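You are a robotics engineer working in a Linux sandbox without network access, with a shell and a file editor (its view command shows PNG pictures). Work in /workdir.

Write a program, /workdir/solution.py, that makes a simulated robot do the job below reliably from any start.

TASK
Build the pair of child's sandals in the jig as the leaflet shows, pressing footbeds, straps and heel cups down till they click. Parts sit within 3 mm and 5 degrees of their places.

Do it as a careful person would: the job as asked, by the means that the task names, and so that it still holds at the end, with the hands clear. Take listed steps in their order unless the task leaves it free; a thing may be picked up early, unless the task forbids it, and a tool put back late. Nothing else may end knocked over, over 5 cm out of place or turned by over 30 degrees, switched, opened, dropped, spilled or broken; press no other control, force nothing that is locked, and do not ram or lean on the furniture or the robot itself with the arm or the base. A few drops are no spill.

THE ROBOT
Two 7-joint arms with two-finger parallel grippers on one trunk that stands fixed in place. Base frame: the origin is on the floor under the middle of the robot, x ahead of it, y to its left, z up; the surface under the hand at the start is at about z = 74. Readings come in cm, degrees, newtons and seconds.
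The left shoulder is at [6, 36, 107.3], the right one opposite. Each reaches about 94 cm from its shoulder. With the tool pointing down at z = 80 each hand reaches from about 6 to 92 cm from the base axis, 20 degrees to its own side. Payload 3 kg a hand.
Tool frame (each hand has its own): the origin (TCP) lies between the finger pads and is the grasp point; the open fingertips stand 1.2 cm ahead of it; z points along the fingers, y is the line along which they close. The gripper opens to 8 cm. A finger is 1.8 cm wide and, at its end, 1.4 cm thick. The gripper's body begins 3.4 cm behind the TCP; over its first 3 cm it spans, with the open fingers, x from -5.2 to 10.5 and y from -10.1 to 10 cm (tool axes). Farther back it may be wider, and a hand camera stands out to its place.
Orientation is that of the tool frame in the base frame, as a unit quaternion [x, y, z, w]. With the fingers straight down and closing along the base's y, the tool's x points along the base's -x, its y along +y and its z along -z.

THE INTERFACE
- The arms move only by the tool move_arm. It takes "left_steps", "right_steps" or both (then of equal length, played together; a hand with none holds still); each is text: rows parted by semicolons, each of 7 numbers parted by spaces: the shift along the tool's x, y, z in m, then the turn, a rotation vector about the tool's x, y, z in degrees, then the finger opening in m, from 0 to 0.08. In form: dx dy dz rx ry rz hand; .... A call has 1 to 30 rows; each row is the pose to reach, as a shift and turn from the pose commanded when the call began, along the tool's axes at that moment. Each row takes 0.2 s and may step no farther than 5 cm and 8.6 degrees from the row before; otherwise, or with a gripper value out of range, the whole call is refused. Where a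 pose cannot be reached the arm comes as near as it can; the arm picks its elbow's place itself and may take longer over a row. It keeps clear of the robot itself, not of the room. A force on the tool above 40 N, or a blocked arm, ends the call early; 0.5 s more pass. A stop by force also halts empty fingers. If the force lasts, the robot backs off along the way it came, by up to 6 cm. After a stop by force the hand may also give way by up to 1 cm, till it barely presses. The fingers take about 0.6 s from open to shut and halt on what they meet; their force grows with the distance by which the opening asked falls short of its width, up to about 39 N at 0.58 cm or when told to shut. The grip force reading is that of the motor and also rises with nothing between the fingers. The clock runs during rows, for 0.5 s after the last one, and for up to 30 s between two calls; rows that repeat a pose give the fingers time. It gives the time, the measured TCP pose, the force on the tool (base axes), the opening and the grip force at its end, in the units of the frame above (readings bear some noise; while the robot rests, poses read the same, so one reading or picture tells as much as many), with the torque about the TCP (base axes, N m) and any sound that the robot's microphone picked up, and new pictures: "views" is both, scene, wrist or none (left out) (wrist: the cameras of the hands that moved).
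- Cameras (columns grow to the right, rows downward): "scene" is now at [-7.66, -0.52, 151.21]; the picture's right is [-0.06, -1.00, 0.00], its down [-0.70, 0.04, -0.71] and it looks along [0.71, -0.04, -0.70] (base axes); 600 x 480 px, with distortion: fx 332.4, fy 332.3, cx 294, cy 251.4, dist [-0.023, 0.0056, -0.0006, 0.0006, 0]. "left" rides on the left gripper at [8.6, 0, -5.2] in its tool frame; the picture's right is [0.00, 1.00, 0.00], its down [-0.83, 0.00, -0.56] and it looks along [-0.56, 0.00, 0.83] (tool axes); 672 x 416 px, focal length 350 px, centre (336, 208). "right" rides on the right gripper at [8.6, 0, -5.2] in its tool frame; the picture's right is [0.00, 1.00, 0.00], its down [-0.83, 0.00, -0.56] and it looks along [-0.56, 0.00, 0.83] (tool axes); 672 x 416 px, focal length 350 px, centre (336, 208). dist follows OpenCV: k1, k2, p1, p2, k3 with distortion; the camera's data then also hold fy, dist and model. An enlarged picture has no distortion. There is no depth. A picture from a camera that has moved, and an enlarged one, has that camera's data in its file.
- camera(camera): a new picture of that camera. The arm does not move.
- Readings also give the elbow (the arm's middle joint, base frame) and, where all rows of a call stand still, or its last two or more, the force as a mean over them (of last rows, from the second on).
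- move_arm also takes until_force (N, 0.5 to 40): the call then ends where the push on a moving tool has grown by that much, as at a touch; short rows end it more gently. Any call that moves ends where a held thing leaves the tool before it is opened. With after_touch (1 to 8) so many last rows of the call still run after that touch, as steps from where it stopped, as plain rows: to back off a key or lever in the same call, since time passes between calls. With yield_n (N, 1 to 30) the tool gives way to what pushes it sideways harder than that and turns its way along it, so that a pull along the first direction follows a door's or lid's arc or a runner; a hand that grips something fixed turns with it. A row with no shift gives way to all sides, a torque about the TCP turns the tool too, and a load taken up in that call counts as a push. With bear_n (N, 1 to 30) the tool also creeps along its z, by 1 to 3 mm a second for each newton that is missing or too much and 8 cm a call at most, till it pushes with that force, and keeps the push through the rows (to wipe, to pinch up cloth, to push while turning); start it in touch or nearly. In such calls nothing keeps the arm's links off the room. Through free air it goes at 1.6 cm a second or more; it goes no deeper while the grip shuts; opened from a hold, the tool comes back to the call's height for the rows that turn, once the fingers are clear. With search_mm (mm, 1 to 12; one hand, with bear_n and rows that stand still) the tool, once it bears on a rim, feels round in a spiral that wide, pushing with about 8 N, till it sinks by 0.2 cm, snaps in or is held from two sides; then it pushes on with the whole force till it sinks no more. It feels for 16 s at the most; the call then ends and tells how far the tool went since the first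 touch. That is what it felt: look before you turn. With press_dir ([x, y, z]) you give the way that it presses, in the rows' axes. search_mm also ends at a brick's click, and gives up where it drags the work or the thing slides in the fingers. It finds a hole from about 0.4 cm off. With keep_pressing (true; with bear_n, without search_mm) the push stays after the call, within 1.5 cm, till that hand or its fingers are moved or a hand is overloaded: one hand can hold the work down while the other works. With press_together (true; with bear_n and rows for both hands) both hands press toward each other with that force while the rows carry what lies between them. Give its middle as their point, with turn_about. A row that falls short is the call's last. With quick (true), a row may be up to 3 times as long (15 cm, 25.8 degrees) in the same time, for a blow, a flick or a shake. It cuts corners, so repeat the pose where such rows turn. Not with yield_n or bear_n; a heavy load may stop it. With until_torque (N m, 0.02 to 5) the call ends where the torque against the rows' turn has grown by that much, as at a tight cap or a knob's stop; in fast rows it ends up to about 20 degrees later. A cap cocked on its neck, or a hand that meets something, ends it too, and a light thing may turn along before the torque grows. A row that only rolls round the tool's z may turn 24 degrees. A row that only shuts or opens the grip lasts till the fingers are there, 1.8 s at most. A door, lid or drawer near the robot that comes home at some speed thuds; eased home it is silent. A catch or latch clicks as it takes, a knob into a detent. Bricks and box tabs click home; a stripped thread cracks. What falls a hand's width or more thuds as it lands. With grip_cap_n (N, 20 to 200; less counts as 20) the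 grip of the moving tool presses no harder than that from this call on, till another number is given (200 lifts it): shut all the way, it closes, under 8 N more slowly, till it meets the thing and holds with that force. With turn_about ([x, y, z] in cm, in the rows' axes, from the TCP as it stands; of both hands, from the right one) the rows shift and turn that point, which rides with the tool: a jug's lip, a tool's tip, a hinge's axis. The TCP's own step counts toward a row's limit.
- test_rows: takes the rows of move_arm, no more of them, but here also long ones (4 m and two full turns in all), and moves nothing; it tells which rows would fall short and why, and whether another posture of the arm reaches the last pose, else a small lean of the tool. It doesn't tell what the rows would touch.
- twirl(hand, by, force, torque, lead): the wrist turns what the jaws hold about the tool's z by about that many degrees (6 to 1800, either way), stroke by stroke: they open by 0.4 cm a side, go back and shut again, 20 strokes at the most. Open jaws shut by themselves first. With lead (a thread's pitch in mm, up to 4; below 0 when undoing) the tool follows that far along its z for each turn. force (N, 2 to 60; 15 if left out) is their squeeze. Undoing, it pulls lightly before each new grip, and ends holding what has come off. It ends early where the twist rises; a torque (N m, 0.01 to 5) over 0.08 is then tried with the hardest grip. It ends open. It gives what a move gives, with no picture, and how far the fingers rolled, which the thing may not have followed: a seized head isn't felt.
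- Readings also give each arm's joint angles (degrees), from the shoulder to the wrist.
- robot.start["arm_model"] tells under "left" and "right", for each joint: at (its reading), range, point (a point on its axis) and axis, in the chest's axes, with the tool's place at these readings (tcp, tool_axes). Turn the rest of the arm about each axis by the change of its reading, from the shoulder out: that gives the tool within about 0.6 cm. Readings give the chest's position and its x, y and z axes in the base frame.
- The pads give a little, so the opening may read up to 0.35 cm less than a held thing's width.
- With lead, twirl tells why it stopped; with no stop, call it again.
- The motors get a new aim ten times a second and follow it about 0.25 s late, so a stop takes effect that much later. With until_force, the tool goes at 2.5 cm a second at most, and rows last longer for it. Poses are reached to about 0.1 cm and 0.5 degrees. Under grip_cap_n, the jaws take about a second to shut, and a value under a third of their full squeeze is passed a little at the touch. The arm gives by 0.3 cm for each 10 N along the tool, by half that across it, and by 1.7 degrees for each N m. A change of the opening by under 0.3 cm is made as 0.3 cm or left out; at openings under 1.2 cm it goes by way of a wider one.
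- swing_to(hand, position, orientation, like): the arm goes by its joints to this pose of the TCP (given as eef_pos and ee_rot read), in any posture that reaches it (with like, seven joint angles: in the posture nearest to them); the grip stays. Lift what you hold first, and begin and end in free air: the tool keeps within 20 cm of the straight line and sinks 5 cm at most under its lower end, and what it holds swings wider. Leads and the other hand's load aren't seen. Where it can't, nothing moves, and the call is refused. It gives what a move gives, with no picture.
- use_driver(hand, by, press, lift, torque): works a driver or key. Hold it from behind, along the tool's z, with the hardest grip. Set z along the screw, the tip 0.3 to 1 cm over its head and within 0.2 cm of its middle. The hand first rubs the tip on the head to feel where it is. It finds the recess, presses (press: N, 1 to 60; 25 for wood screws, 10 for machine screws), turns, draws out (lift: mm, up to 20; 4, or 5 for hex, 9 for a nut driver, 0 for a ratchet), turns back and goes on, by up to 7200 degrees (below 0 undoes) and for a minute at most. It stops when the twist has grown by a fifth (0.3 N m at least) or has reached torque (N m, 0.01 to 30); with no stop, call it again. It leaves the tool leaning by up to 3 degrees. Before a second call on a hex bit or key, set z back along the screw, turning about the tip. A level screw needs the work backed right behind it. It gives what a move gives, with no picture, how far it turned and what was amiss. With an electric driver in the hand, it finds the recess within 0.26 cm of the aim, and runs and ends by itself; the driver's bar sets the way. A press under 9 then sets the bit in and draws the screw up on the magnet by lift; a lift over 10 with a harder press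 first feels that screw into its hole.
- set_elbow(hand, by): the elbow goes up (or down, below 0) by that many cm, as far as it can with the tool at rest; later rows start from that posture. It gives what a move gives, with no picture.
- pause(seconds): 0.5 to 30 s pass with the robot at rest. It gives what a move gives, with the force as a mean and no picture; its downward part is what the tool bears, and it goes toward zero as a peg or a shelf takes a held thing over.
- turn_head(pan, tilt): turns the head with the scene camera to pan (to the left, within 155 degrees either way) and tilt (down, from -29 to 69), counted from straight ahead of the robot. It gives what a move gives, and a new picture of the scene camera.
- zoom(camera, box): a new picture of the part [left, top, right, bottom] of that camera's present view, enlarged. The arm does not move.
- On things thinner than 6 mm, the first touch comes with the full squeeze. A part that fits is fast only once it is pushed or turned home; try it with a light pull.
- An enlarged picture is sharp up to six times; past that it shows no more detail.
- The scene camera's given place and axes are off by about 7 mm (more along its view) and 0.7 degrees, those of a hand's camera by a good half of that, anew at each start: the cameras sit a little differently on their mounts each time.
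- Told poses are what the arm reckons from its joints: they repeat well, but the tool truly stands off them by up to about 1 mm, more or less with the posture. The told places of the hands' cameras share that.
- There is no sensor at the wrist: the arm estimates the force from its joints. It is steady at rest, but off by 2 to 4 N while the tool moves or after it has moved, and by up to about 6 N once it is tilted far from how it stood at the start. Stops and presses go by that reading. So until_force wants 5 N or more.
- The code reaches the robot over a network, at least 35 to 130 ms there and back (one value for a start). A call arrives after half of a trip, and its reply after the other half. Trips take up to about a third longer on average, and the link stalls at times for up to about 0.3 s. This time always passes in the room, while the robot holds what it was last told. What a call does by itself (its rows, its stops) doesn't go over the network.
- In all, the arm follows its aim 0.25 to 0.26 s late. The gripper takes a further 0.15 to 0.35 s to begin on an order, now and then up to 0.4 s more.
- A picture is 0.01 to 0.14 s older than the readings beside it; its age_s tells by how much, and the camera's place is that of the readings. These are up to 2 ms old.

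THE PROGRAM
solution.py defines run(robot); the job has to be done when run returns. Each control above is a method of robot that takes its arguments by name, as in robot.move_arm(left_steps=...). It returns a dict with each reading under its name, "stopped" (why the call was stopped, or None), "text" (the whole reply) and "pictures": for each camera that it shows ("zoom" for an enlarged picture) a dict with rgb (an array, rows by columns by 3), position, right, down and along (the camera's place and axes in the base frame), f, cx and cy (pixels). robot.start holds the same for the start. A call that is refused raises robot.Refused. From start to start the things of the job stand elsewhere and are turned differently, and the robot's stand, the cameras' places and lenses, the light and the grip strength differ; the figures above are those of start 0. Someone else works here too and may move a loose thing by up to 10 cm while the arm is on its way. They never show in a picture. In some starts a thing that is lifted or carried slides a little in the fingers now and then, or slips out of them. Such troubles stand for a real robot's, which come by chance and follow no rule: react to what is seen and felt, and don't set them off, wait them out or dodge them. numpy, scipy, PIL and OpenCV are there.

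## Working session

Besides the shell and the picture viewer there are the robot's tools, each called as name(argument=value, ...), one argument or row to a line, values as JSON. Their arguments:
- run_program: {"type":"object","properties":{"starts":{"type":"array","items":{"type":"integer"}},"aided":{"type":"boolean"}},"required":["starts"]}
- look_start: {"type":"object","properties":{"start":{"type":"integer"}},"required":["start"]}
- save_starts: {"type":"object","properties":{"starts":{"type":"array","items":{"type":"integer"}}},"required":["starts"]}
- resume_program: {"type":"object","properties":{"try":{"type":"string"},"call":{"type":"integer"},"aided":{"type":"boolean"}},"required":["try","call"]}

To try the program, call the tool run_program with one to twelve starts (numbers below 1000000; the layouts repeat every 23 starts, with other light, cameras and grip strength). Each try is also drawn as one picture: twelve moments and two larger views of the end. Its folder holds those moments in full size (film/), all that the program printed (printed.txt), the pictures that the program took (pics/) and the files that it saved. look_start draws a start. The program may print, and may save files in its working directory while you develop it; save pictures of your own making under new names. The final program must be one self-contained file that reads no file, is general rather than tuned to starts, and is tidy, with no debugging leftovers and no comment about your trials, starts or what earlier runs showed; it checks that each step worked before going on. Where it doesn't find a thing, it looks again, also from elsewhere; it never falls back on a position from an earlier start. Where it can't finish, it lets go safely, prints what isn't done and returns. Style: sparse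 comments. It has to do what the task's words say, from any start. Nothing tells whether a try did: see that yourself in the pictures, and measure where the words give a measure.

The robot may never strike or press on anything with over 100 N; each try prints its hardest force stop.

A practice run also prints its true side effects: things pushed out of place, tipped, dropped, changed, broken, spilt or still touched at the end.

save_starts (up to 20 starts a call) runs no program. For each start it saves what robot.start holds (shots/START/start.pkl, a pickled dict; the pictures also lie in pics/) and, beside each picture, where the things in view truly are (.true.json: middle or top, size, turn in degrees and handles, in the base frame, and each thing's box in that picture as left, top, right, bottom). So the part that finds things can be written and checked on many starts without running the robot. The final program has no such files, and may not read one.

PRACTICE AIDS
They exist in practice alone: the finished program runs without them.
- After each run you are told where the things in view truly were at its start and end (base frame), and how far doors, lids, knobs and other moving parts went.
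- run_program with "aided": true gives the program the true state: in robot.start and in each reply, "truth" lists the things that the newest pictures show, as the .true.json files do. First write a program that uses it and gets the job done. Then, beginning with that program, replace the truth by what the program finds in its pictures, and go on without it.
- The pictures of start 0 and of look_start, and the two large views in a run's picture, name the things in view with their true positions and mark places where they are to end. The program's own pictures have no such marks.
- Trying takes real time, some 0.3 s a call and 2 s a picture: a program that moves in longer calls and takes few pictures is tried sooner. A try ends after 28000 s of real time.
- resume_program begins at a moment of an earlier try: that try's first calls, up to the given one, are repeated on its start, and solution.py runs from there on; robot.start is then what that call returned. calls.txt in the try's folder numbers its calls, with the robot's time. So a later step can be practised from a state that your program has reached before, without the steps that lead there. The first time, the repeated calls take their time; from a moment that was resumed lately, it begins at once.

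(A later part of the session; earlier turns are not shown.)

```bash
        # The squeeze centres the part between the fingers and may shift a tapering one.
        held.pose[1, 3] = inv(plan.grip)[1, 3]
        shot, pose, pivot = arm.look(thing.points), arm.pose @ held.pose, frame(*arm.pose[:3, 3], heading(arm.pose))
        squeeze, leeway = (held.squeeze(arm), 0.02), (0.3 if shape.flat else 0.1 if shape is HEEL_CUP else 0.02)
        found = fit([shot], shape, pose, (leeway, 0.1, 0.02, 0.2, 0.2, 1.5), 0.4, pivot, squeeze)
        found = refit(shot, shape, pose, found, [frame(x) for x in (0, 0.6, -0.6)], (0.4, 0.1, 0.03, 2, 2, 2), pivot, squeeze)
        dbg("  gripped", untwist(inv(arm.pose) @ found.pose @ plan.grip), found.quality, arm.width, found.squeeze - squeeze[0])  #DBG
        if found.quality > 0.45:
            held.pose, held.bias = inv(arm.pose) @ found.pose, found.squeeze - squeeze[0]
        arm.move(raised(grasp, 2.5), step=1.0)

    def check_grip(self, arm, shot):
        """Sees how the part sits in the fingers."""
        held = arm.held
        if arm.width < 0.3 * held.width:
            raise Trouble("the %s has slipped out" % held.shape.name)
        pose, squeeze = arm.pose @ held.pose, held.squeeze(arm)
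        first = fit([shot], held.shape, pose, (0.02, 0.05, 0.02, 0.5, 0.3, 0.7), 0.12, arm.pose, (squeeze, 0.015))
        dbg("  grip", untwist(inv(arm.pose) @ first.pose @ inv(held.pose)), first.quality, first.support, arm.width, first.squeeze - squeeze)  #DBG
        shifts = [twist([x, 0, z, 0, turn, 0]) for turn in (0, 8, -8) for x, z in ((0, 0), (0, 0.6), (0.6, 0), (-0.6, 0))]
        found = refit(shot, held.shape, pose, first, shifts, (0.4, 0.05, 0.4, 1, 8, 1), arm.pose, (squeeze, 0.003))
        if found is not first: dbg("SLID", held.shape.name, untwist(inv(arm.pose) @ found.pose @ inv(held.pose)), first.quality, found.quality, _n[0])  #DBG
        if found.quality < 0.3:
            raise Trouble("the %s is not in the fingers as it should be" % held.shape.name)
        held.pose = inv(arm.pose) @ found.pose
        return Thing(held.shape, found.pose)

    def check_base(self, index, side, shot):
        """Sees where the part lies that takes this step's part."""
        key = (STEPS[index].base, side)
        base = self.placed.get(key, self.jig)
        shot = shot.without([thing for at, thing in self.placed.items() if base is self.jig or at[0] > key[0]])
        found = fit([shot], base.shape, base.pose, (0.15, 0.15, 0.02, 0.05, 0.05, 0.5), 0.3)
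        dbg("  base", base.shape.name, untwist(inv(base.pose) @ found.pose), found.quality)  #DBG
        if found.quality > 0.55:
            base.pose = upright(found.pose, base.pose[2, 3])

    @staticmethod
    def release(arm):
        arm.grip(arm.held.width + 0.6)
        arm.held = None
        arm.move(raised(arm.pose, 1.5), raised(arm.pose, 8), step=1.5)

    def set_down(self, arm, spot, look=True):
        self.travel(arm, raised(spot @ inv(arm.held.pose), 2))
        if look:
            self.check_grip(arm, arm.look(apply(arm.pose, arm.held.points)))
        tool, thing = spot @ inv(arm.held.pose), Thing(arm.held.shape, spot)
        arm.move(raised(tool, 1.3))
        arm.feel(raised(tool, -0.7), 5, 0.15)
        thing.quality = float(not self.fallen(thing))
        self.loose.append(thing)
        self.release(arm)

    def hover(self, arm, index, side, turn):
        """Carries the part to just above its seat and takes the measure of both."""
        step = STEPS[index]

        def inspect(base):
            shot = arm.look(np.vstack([apply(arm.pose, arm.held.points), padded(self.seat(index, side)[None, :3, 3], 3.5)]))
            held = self.check_grip(arm, shot)
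            if base:
                self.check_base(index, side, shot.without([held]))

        # A footbed would hide its outsole, so it waits beside it for the first look.
        covers = arm.held.shape in KINDS[2]
        aside = frame(*self.jig.pose[:3, 1] * 6.5 * arm.side * covers)
        self.travel(arm, aside @ raised(self.seat(index, side) @ turn @ inv(arm.held.pose), step.depth + 2 + 1.5 * covers))
        inspect(True)
        low = raised(self.seat(index, side) @ turn @ inv(arm.held.pose), step.depth + 0.8)
        arm.move(raised(low, max(0, arm.aim[2, 3] - low[2, 3])), low, step=1.8)
        inspect(not covers)

    def insert(self, arm, index, side, turn):
        """Puts the part into its seat; returns the foot that got it and whether it clicked."""
        step, held = STEPS[index], arm.held

        def pinched():
            return step.depth == TAB and arm.width < 0.85 * held.width

        self.hover(arm, index, side, turn)
        if pinched() and len(self.open_sides(index)) == 2 and not self.swapped[index]:
            # Its tabs are too close together for these slots, so its mate gets this foot.
            self.swapped[index], side = True, -side
            dbg("SWAP", held.shape.name)  #DBG
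            if index in self.waiting:
                self.waiting[index] = (self.waiting[index][0], -side)
            if self.stance(arm, self.relief(), [self.seat(index, side) @ turn], inv(held.pose), held.width, held.width + 0.6)[1] is None:
                raise Trouble("the %s has to change hands" % held.shape.name)
            self.hover(arm, index, side, turn)
        tool = self.seat(index, side) @ turn @ inv(held.pose)

        def report(word):  #DBG
            dbg("  " + word, untwist(inv(self.seat(index, side)) @ arm.pose @ held.pose @ inv(turn)), arm.force)  #DBG

        arm.play([raised(tool, step.depth + 0.5)] * 2)
        tool = frame(*(tool[:2, 3] - arm.pose[:2, 3]) * 0.6) @ tool
        arm.play([raised(tool, step.depth + 0.18)] * 2)
        clicks = arm.clicks
        arm.feel(raised(tool, -0.6), 8, 0.12)
        report("in")  #DBG
        if not pinched():
            if arm.pose[2, 3] - tool[2, 3] > step.depth * 0.55 and arm.clicks == clicks:
                arm.bear([arm.aim] * 2, 12, search_mm=4)
                report("SEARCHED")  #DBG
                tool = frame(*arm.pose[:2, 3] - tool[:2, 3]) @ tool
            if arm.width < 0.3 * held.width:
                raise Trouble("the %s has slipped out" % held.shape.name)
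            if arm.clicks == clicks:
                if arm.pose[2, 3] - tool[2, 3] > step.depth * 0.55:
                    raise Trouble("the %s would not go in" % held.shape.name)
                if step.presses:
                    arm.push_home(tool)
        self.placed[index, side] = Thing(held.shape, self.seat(index, side))
        self.release(arm)
        return side, arm.clicks > clicks

    def fingertips(self, spot, opening, relief, favourite=None):
        """The best hand and tool pose for the fingertips to bear on the spot."""
        ways = []
        for arm, tilt, spin in product(self.arms, range(0, 51, 5), (0, 180)):
            grip = pitch(-tilt) @ tool_pose((0.7 * (tilt > 0), 0, 1.2), spin=spin)
            cost = self.stance(arm, relief, [spot], grip, opening, opening)[0] + (tilt / 8) ** 2
            ways.append((cost + 8 * (arm is not favourite) + apart(arm.pose, spot @ grip)[1] / 90, arm, spot @ grip))
        cost, arm, tool = min(ways, key=lambda way: way[0])
        if cost == np.inf:
            raise Trouble("the fingertips have no room")
        self.use(arm)
        self.travel(arm, raised(tool, 2))
        arm.grip(opening)
        arm.move(raised(tool, 1))
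        return arm, tool

    def press(self, arm, index, side):
        """Pushes the part home with the fingertips; tells whether it clicked."""
        thing = self.placed[index, side]
        for x, opening in STEPS[index].presses:
            arm, tool = self.fingertips(thing.pose @ frame(x, 0, thing.shape.height), opening, self.relief(thing), arm)
            clicks = arm.clicks
            arm.feel(raised(tool, -0.8), 8, 0.12)
            dbg("PRESS", thing.shape.name, untwist(inv(tool) @ arm.pose))  #DBG
            if arm.clicks == clicks and abs(arm.pose[2, 3] - tool[2, 3]) < 0.6:
                arm.push_home(tool)
            arm.move(raised(arm.pose, 1.5), raised(arm.pose, 8), step=1.5)
            if arm.clicks > clicks:
                return True
        return False

    def drag(self, thing):
        """Pulls a part that no hand can take toward free room, with the fingertips on its top."""
        relief, points = self.relief(thing), apply(thing.pose, np.vstack(thing.shape.pieces))
        top = points[points[:, 2] > points[:, 2].max() - 0.15]
        spot = top[norm(top - thing.middle, axis=1).argmin()]
        ways = []
        for yaw in range(0, 360, 20):
            way = frame(yaw=yaw)[:3, 0]
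            rubs = sum(max(0, -relief.gap(points[::3] + far * way + [0, 0, 0.1], 0.2)) for far in (1, 2, 3, 4, 5))
            ways.append((rubs + 0.1 * norm(thing.middle[:2] + 4 * way[:2] - (60, np.sign(spot[1]) * 22)), way))
        way = min(ways, key=lambda pair: pair[0])[1]
        thing.quality = 0
        dbg("DRAG", thing.shape.name, spot, way)  #DBG
        arm, tool = self.fingertips(frame(*spot, heading(self.jig.pose)), 0, relief)
        arm.feel(raised(tool, -0.6), 5, 0.12)
        arm.bear(arm.line(arm.aim, frame(*4 * way) @ arm.aim, 0.3), 5)
        thing.pose = frame(*3 * way) @ thing.pose
        arm.move(raised(arm.pose, 1.5), raised(arm.pose, 8), step=1.5)

    def sits(self, shot, index, side):
        """Whether the picture shows the part in its seat."""
        step, thing = STEPS[index], self.placed[index, side]
        shape = thing.shape if thing.shape.flat else thing.shape.above(step.depth)
        shot = shot.without([other for (later, _), other in self.placed.items() if later > index])
        seat = self.seat(index, side)
        found = fit([shot], shape, seat, (0.2, 0.2, 0.1 if step.presses else 0.03, 0.5, 0.5, 2), 0.4)
        miss = untwist(inv(seat) @ found.pose)
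        dbg("sits", shape.name, side, miss, found.quality)  #DBG
        thing.pose = upright(found.pose, seat[2, 3]) if shape.flat and found.quality > 0.55 else seat
        return found.quality > 0.5 and norm(miss[:2]) < 0.3 and miss[2] < 0.45 and abs(miss[5]) < 4

    def verify(self, arm, index, side, clicked):
        """Looks at the part just put in, presses it home if it is not, and takes it back if that fails."""
        thing = self.placed[index, side]
        shot = arm.look(padded(thing.points, 2))
        if thing.shape not in KINDS[2]:
            self.check_base(index, side, shot)
        sits = self.sits(shot, index, side)
        if not clicked and not (sits and (not STEPS[index].presses or self.press(arm, index, side))):
            self.take_back(index, side)

    def take_back(self, index, side):
        thing = self.placed.pop((index, side))
        self.loose.append(Thing(thing.shape, thing.pose, 0))
        raise Trouble("the %s is not home" % thing.shape.name)

    def recover(self):
        """Empties the hands and lifts them."""
        for arm in self.arms:
            held = arm.held
            if held and arm.width > 0.3 * held.width:
                arm.move(raised(arm.pose, 2), step=1.5)
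                relief, spot = self.relief(), None
                spots = [spot @ turn for spot in self.stopovers(held.shape, relief) for turn in held.shape.turns]
                if spots:
                    spot = self.stance(arm, relief, spots, inv(held.pose), held.width, held.width + 0.6)[1]
                self.set_down(arm, held.source if spot is None else spot, look=False)
            arm.held = None
            if arm.pose[2, 3] < self.floor + 12:
                arm.move(raised(arm.pose, self.floor + 13 - arm.pose[2, 3]), step=1.5)

    def advance(self, index):
        """Brings one part of this step into its seat, or nearer to it."""
        self.survey(index)
        side, thing, plan, direct = self.choose(index)
        if not plan.arm:
            return self.drag(thing)
        dbg("PLAN", thing.shape.name, side, plan.cost, direct, plan.arm.name, pp(plan.grip)[[0, 2, 4, 5]], plan.opening, _n[0])  #DBG
        if slant(plan.goal) > 1 or self.fallen(thing): dbg("RIGHTING", slant(thing.pose), slant(plan.goal), direct)  #DBG
        turn = inv(self.seat(index, side)) @ plan.goal
        try:
            self.pick(thing, plan)
            if not direct:
                return self.set_down(plan.arm, plan.goal)
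            self.verify(plan.arm, index, *self.insert(plan.arm, index, side, turn))
        except self.troubles:
            self.shunned.append((plan.arm, plan.source @ plan.grip))
            raise

    def prepare(self):
        self.find_jig()
        self.floor = np.mean([self.calibrate(arm) for arm in self.arms[::-1]])
        self.jig.pose = upright(self.jig.pose, self.floor + BOARD)
        shots = [self.overview(*lookout) for lookout in LOOKOUTS[:3]]
        self.find_leaflet(shots)
        for shot in shots:
            self.observe(shot)
        for index in range(len(STEPS)):
            self.survey(index)
        for t in self.loose: dbg("   .", t.shape.name, t.middle, heading(t.pose), t.quality)  #DBG
        self.field = cv2.convexHull(np.vstack([t.points[:, :2] for t in [self.jig, *self.loose]]).astype(np.float32))

    def undone(self):
        return [(index, side) for index in range(len(STEPS)) for side in self.open_sides(index)]

    def build(self):
        self.prepare()
        tries = Counter()
        while self.undone():
            index = self.undone()[0][0]
            tries[index] += 1
            if tries[index] > 14:
                raise Trouble("the %s failed too often" % self.wanted(index)[0].name)
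            try:
                self.advance(index)
            except self.troubles as trouble:
                dbg("TROUBLE", trouble, _n[0])  #DBG
                self.recover()

    def finish(self):
        self.recover()
        for arm in self.arms:
            self.park(arm)


def run(robot):
    job = Job(robot)
    for stage in job.build, job.finish:
        try:
            stage()
        except job.troubles as trouble:
            print("Stopped:", trouble)
    for index, side in job.undone():
        print("Not done: the %s of the %s sandal" % (STEPS[index].shapes[side].name.split(FEET[side])[-1].strip(), FEET[side]))
'''
rep('''def around(pose, length, width, top):
    return apply(pose, block((-length, length), (-width, width), (0, top)))
''','''def padded(points, by):
    """The points, shifted by that much to all four sides."""
    return (points[:, None] + block((-by, by), (-by, by), (0,))).reshape(-1, 3)
''')
rep("self.loose, self.placed, self.shunned, self.waiting = [], {}, [], {}","self.loose, self.placed, self.shunned = [], {}, []\n        self.waiting, self.swapped = {}, Counter()")
open('dev/core.py','w').write(s)

d=open('dev/debug.py').read()
d=d.replace("('TROUBLE','NO CLICK')): print(*a)","('TROUBLE','SLID','SWAP','EXAMINED','DRAG','RIGHTING','SEARCHED','PRESS')): print(*[np.round(x,1).tolist() if isinstance(x,np.ndarray) else round(float(x),2) if isinstance(x,(float,np.floating)) else str(x)[:70] for x in a])")
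open('dev/debug.py','w').write(d)
t=open('dev/t_plan.py').read()
a=t.index("        _,labels,stats"); b=t.index("            if abs(f.pose")
t=t[:a]+"        for blob,_ in shot.blobs(JIG,74.8):\n            _,pose=shot.match(JIG,blob,74.4,[frame(yaw=y) for y in range(-20,21,4)])[0]\n            f=fit([shot],JIG,pose,(1,1,.5,.5,.5,5),1.)\n"+t[b:]
t=t.replace("try: side,thing,plan,direct=job.choose(i)","try:\n                side,thing,plan,direct=job.choose(i)\n                if not plan.arm: raise Trouble('no plan')")
open('dev/t_plan.py','w').write(t)
t=open('dev/t_detect.py').read()
t=t.replace("shot.detect(k,shot.fingers,74.)","shot.detect(k,74.)")
t=t.replace("out.append('%s %.2f'%(n[:3],t.quality)+","\n                if t.quality<(0.8 if t.shape.flat else 0.6) or (abs(dy)>5 and n!='pad') or ('foot' in o['name'] and t.shape.name.split()[0] not in o['name']): out.append('%s %.2f'%(n[:3],t.quality)+").replace("                \n","")
open('dev/t_detect.py','w').write(t)
E
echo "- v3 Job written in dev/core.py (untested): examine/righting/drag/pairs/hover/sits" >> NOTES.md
python3 dev/build.py; (OVER=0 python3 dev/t_plan.py 1 8 0 2 3 4 5 6 7 9 10 11 12 13 14 16 17 18 19 20 21 22 > /tmp/p1.txt 2>&1 & OVER=0 python3 dev/t_detect.py $(seq 0 22) > /tmp/p2.txt 2>&1; wait); cat /tmp/p1.txt; sed 's/\[[-0-9. ]*\] //' /tmp/p2.txt | awk 'NF>3' | cut -c1-220
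```

```text
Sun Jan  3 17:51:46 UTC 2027
594:def refit(shot, shape, pose, first, shifts, spread, pivot, squeeze):
608:def crossing(shots, blobs):
741:    def push_home(self, goal):
774:def around(pose, length, width, top):
791:class Job:
1 [75. -8.  0.] [15. 11.] 8s ouL1 ouR1 paL0 paL2 foR7 foR1 toL2> toL5 toR1 inR14 inR6 cuR1 cuR1
8 [75. -4.  2.] [15.  0.] 13s ouL1 ouR9 paL0 paL1 foR1 foR1 toL2> toL3 toR1 inR11 inR29 cuR1 cuR1
0 [74. -4.  1.] [ 17. -13.] 6s ouL1 ouR1 paL0 paL0 foR1 foR1 toL22 toL15 inR5 inR1 cuR1 cuR4
2 [75. -1.  5.] [16. -9.] 4s ouL1 ouR3 paL0 paL0 foR1 foR1 toL12 toL2 inR3 inR3 cuR1 cuR0
3 [75.  3.  6.] [16.  4.] 2s ouL1 ouL3 paL0 paL0 foR9 foR1 toL1 toL6 inR13 inR5 cuR1 cuR1
4 [75. -6. -0.] [16.  7.] 5s ouL1 ouR1 paL0 paL1 foR5 foR1 toL4 toL2> toR1 inR10 inR1 cuR1 cuR1
5 [73. -5.  1.] [15.  5.] 2s ouL1 ouR2 paL0 paL0 foR2 foR1 toL2 toL12 inR4 inR1 cuR6 cuR1
6 [74. -2.  4.] [20. -4.] 2s ouL1 ouR1 paL0 paL0 foR1 foR1 toL1 toL10 inR2 inR1 cuR1 cuR1
7 [ 75. -10.  -4.] [14. -3.] 7s ouL2 ouR2 paL0 paL3 foR1 foR1 toL15 toL4> toR1 inR4 inR3 cuR1 cuR2
9 [ 76. -12.  -3.] [14.  4.] 10s ouR2 ouR1 paL0 paL6 foR3 foR1 toR19 toL12 inR6 inR1 cuR5 cuR13
10 [76. -1.  4.] [14. -2.] 4s ouL1 ouR3 paL0 paL1 foR4 foR1 toL15 toL3 inR7 inR1 cuR1 cuR0
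11 [76. -7. -0.] [15.  4.] 6s ouL5 ouR1 paL0 paL3 foR3 foR1 toL6 toL4> toR1 inR1 inR2 cuR1 cuR1
12 [75.  1.  4.] [15. 10.] 6s ouL1 ouR2 paL0 paL1 foR2 foR1 toL9 toL1 inR2 inR18 cuR1 cuR1
13 [74. -9. -3.] [17.  6.] 6s ouL1 ouR2 paL0 paL2 foR1 foR1 toL6> toL5 toR1 inR1 inR5 cuR1 cuR2
14 [75. -9. -2.] [17.  5.] 7s ouL1 ouR1 paL0 paL3 foR3 foR1 toL6 toL9> toR1 inR1 inR2 cuR1 cuR4
16 [ 73. -10.  -3.] [17.  8.] 5s ouL1 ouR3 paL0 paR0 foR4 foR1 toL5> toL5 toR1 inR1 inR1 cuR1 cuR1
17 [76. -3.  2.] [20. -2.] 5s ouL1 ouR6 paL0 paL1 foR2 foR1 toL24 toL3 inR6 inR1 cuR1 cuR1
18 [ 74. -14.  -7.] [18.  2.] 13s ouL3 ouR1 paL0 paR0 foR3 foR1 toR20 toL12 inR1 inR1 cuR4 FAIL no plan[array([ 77., -54.,  76.])]
19 [ 76. -13.  -4.] [13.  5.] 14s ouR2 ouR19 paL1 paL7 foR1 foR1 toL10> toL14 toR1 inR5 inR1 cuR10 cuR3
20 [74. -3.  2.] [13. 10.] 5s ouL1 ouR1 paL0 paL0 foR2 foR1 toL2 toL11 inR5 inR9 cuR1 cuR1
21 [75. -2.  4.] [16. -2.] 6s ouL1 ouR3 paL0 paL0 foR3 foR1 toL12 toL2 inR8 inR3 cuR1 cuR1
22 [75.  3.  6.] [18. -1.] 6s ouL1 ouL11 paL0 paL0 foR3 foR1 toL12 toL5 inR20 inR3 cuR1 cuR1
0 right 1.9s foo 0.79
1 left 2.1s FALSE toe [42. 38. 76.] 0.54
2 right 3.6s MISS footbed [270, 172, 320, 278]; MISS footbed [185, 206, 258, 301]
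3 left 1.9s out 0.80
4 left 2.1s out 0.80
5 left 2.2s out 0.80
5 right 2.2s MISS footbed [255, 138, 318, 255]
8 left 2.6s FALSE toe [42. 45. 76.] 0.67
8 right 1.8s foo 0.74; MISS footbed [109, 81, 203, 206]
9 right 2.1s foo 0.72
10 right 2.7s MISS outsole [521, 165, 619, 280]; toe 0.59
11 left 2.1s FALSE toe [47. 45. 76.] 0.53
12 right 1.5s foo 0.78; foo 0.80
13 left 1.8s FALSE outsole [112. -25.  75.] 0.90; MISS toe [140, 284, 188, 312]
14 left 1.3s toe 0.50
14 right 2.6s out 0.79; MISS footbed [256, 192, 331, 298]
15 right 3.8s FALSE toe [44.  5. 76.] 0.62
17 left 2.6s FALSE toe [45. 52. 76.] 0.66
17 right 1.5s foo 0.67
18 right 2.7s MISS outsole [564, 221, 668, 315]; MISS outsole [471, 218, 577, 310]; FALSE toe [44.  6. 76.] 0.56
19 right 1.5s MISS footbed [323, 120, 389, 238]; MISS footbed [235, 127, 291, 242]; toe 0.57
20 left 1.6s out 0.79
21 right 3.0s out 0.80; MISS footbed [232, 181, 288, 285]; MISS footbed [133, 211, 202, 306]
22 left 1.1s MISS toe [187, 304, 203, 313]
```

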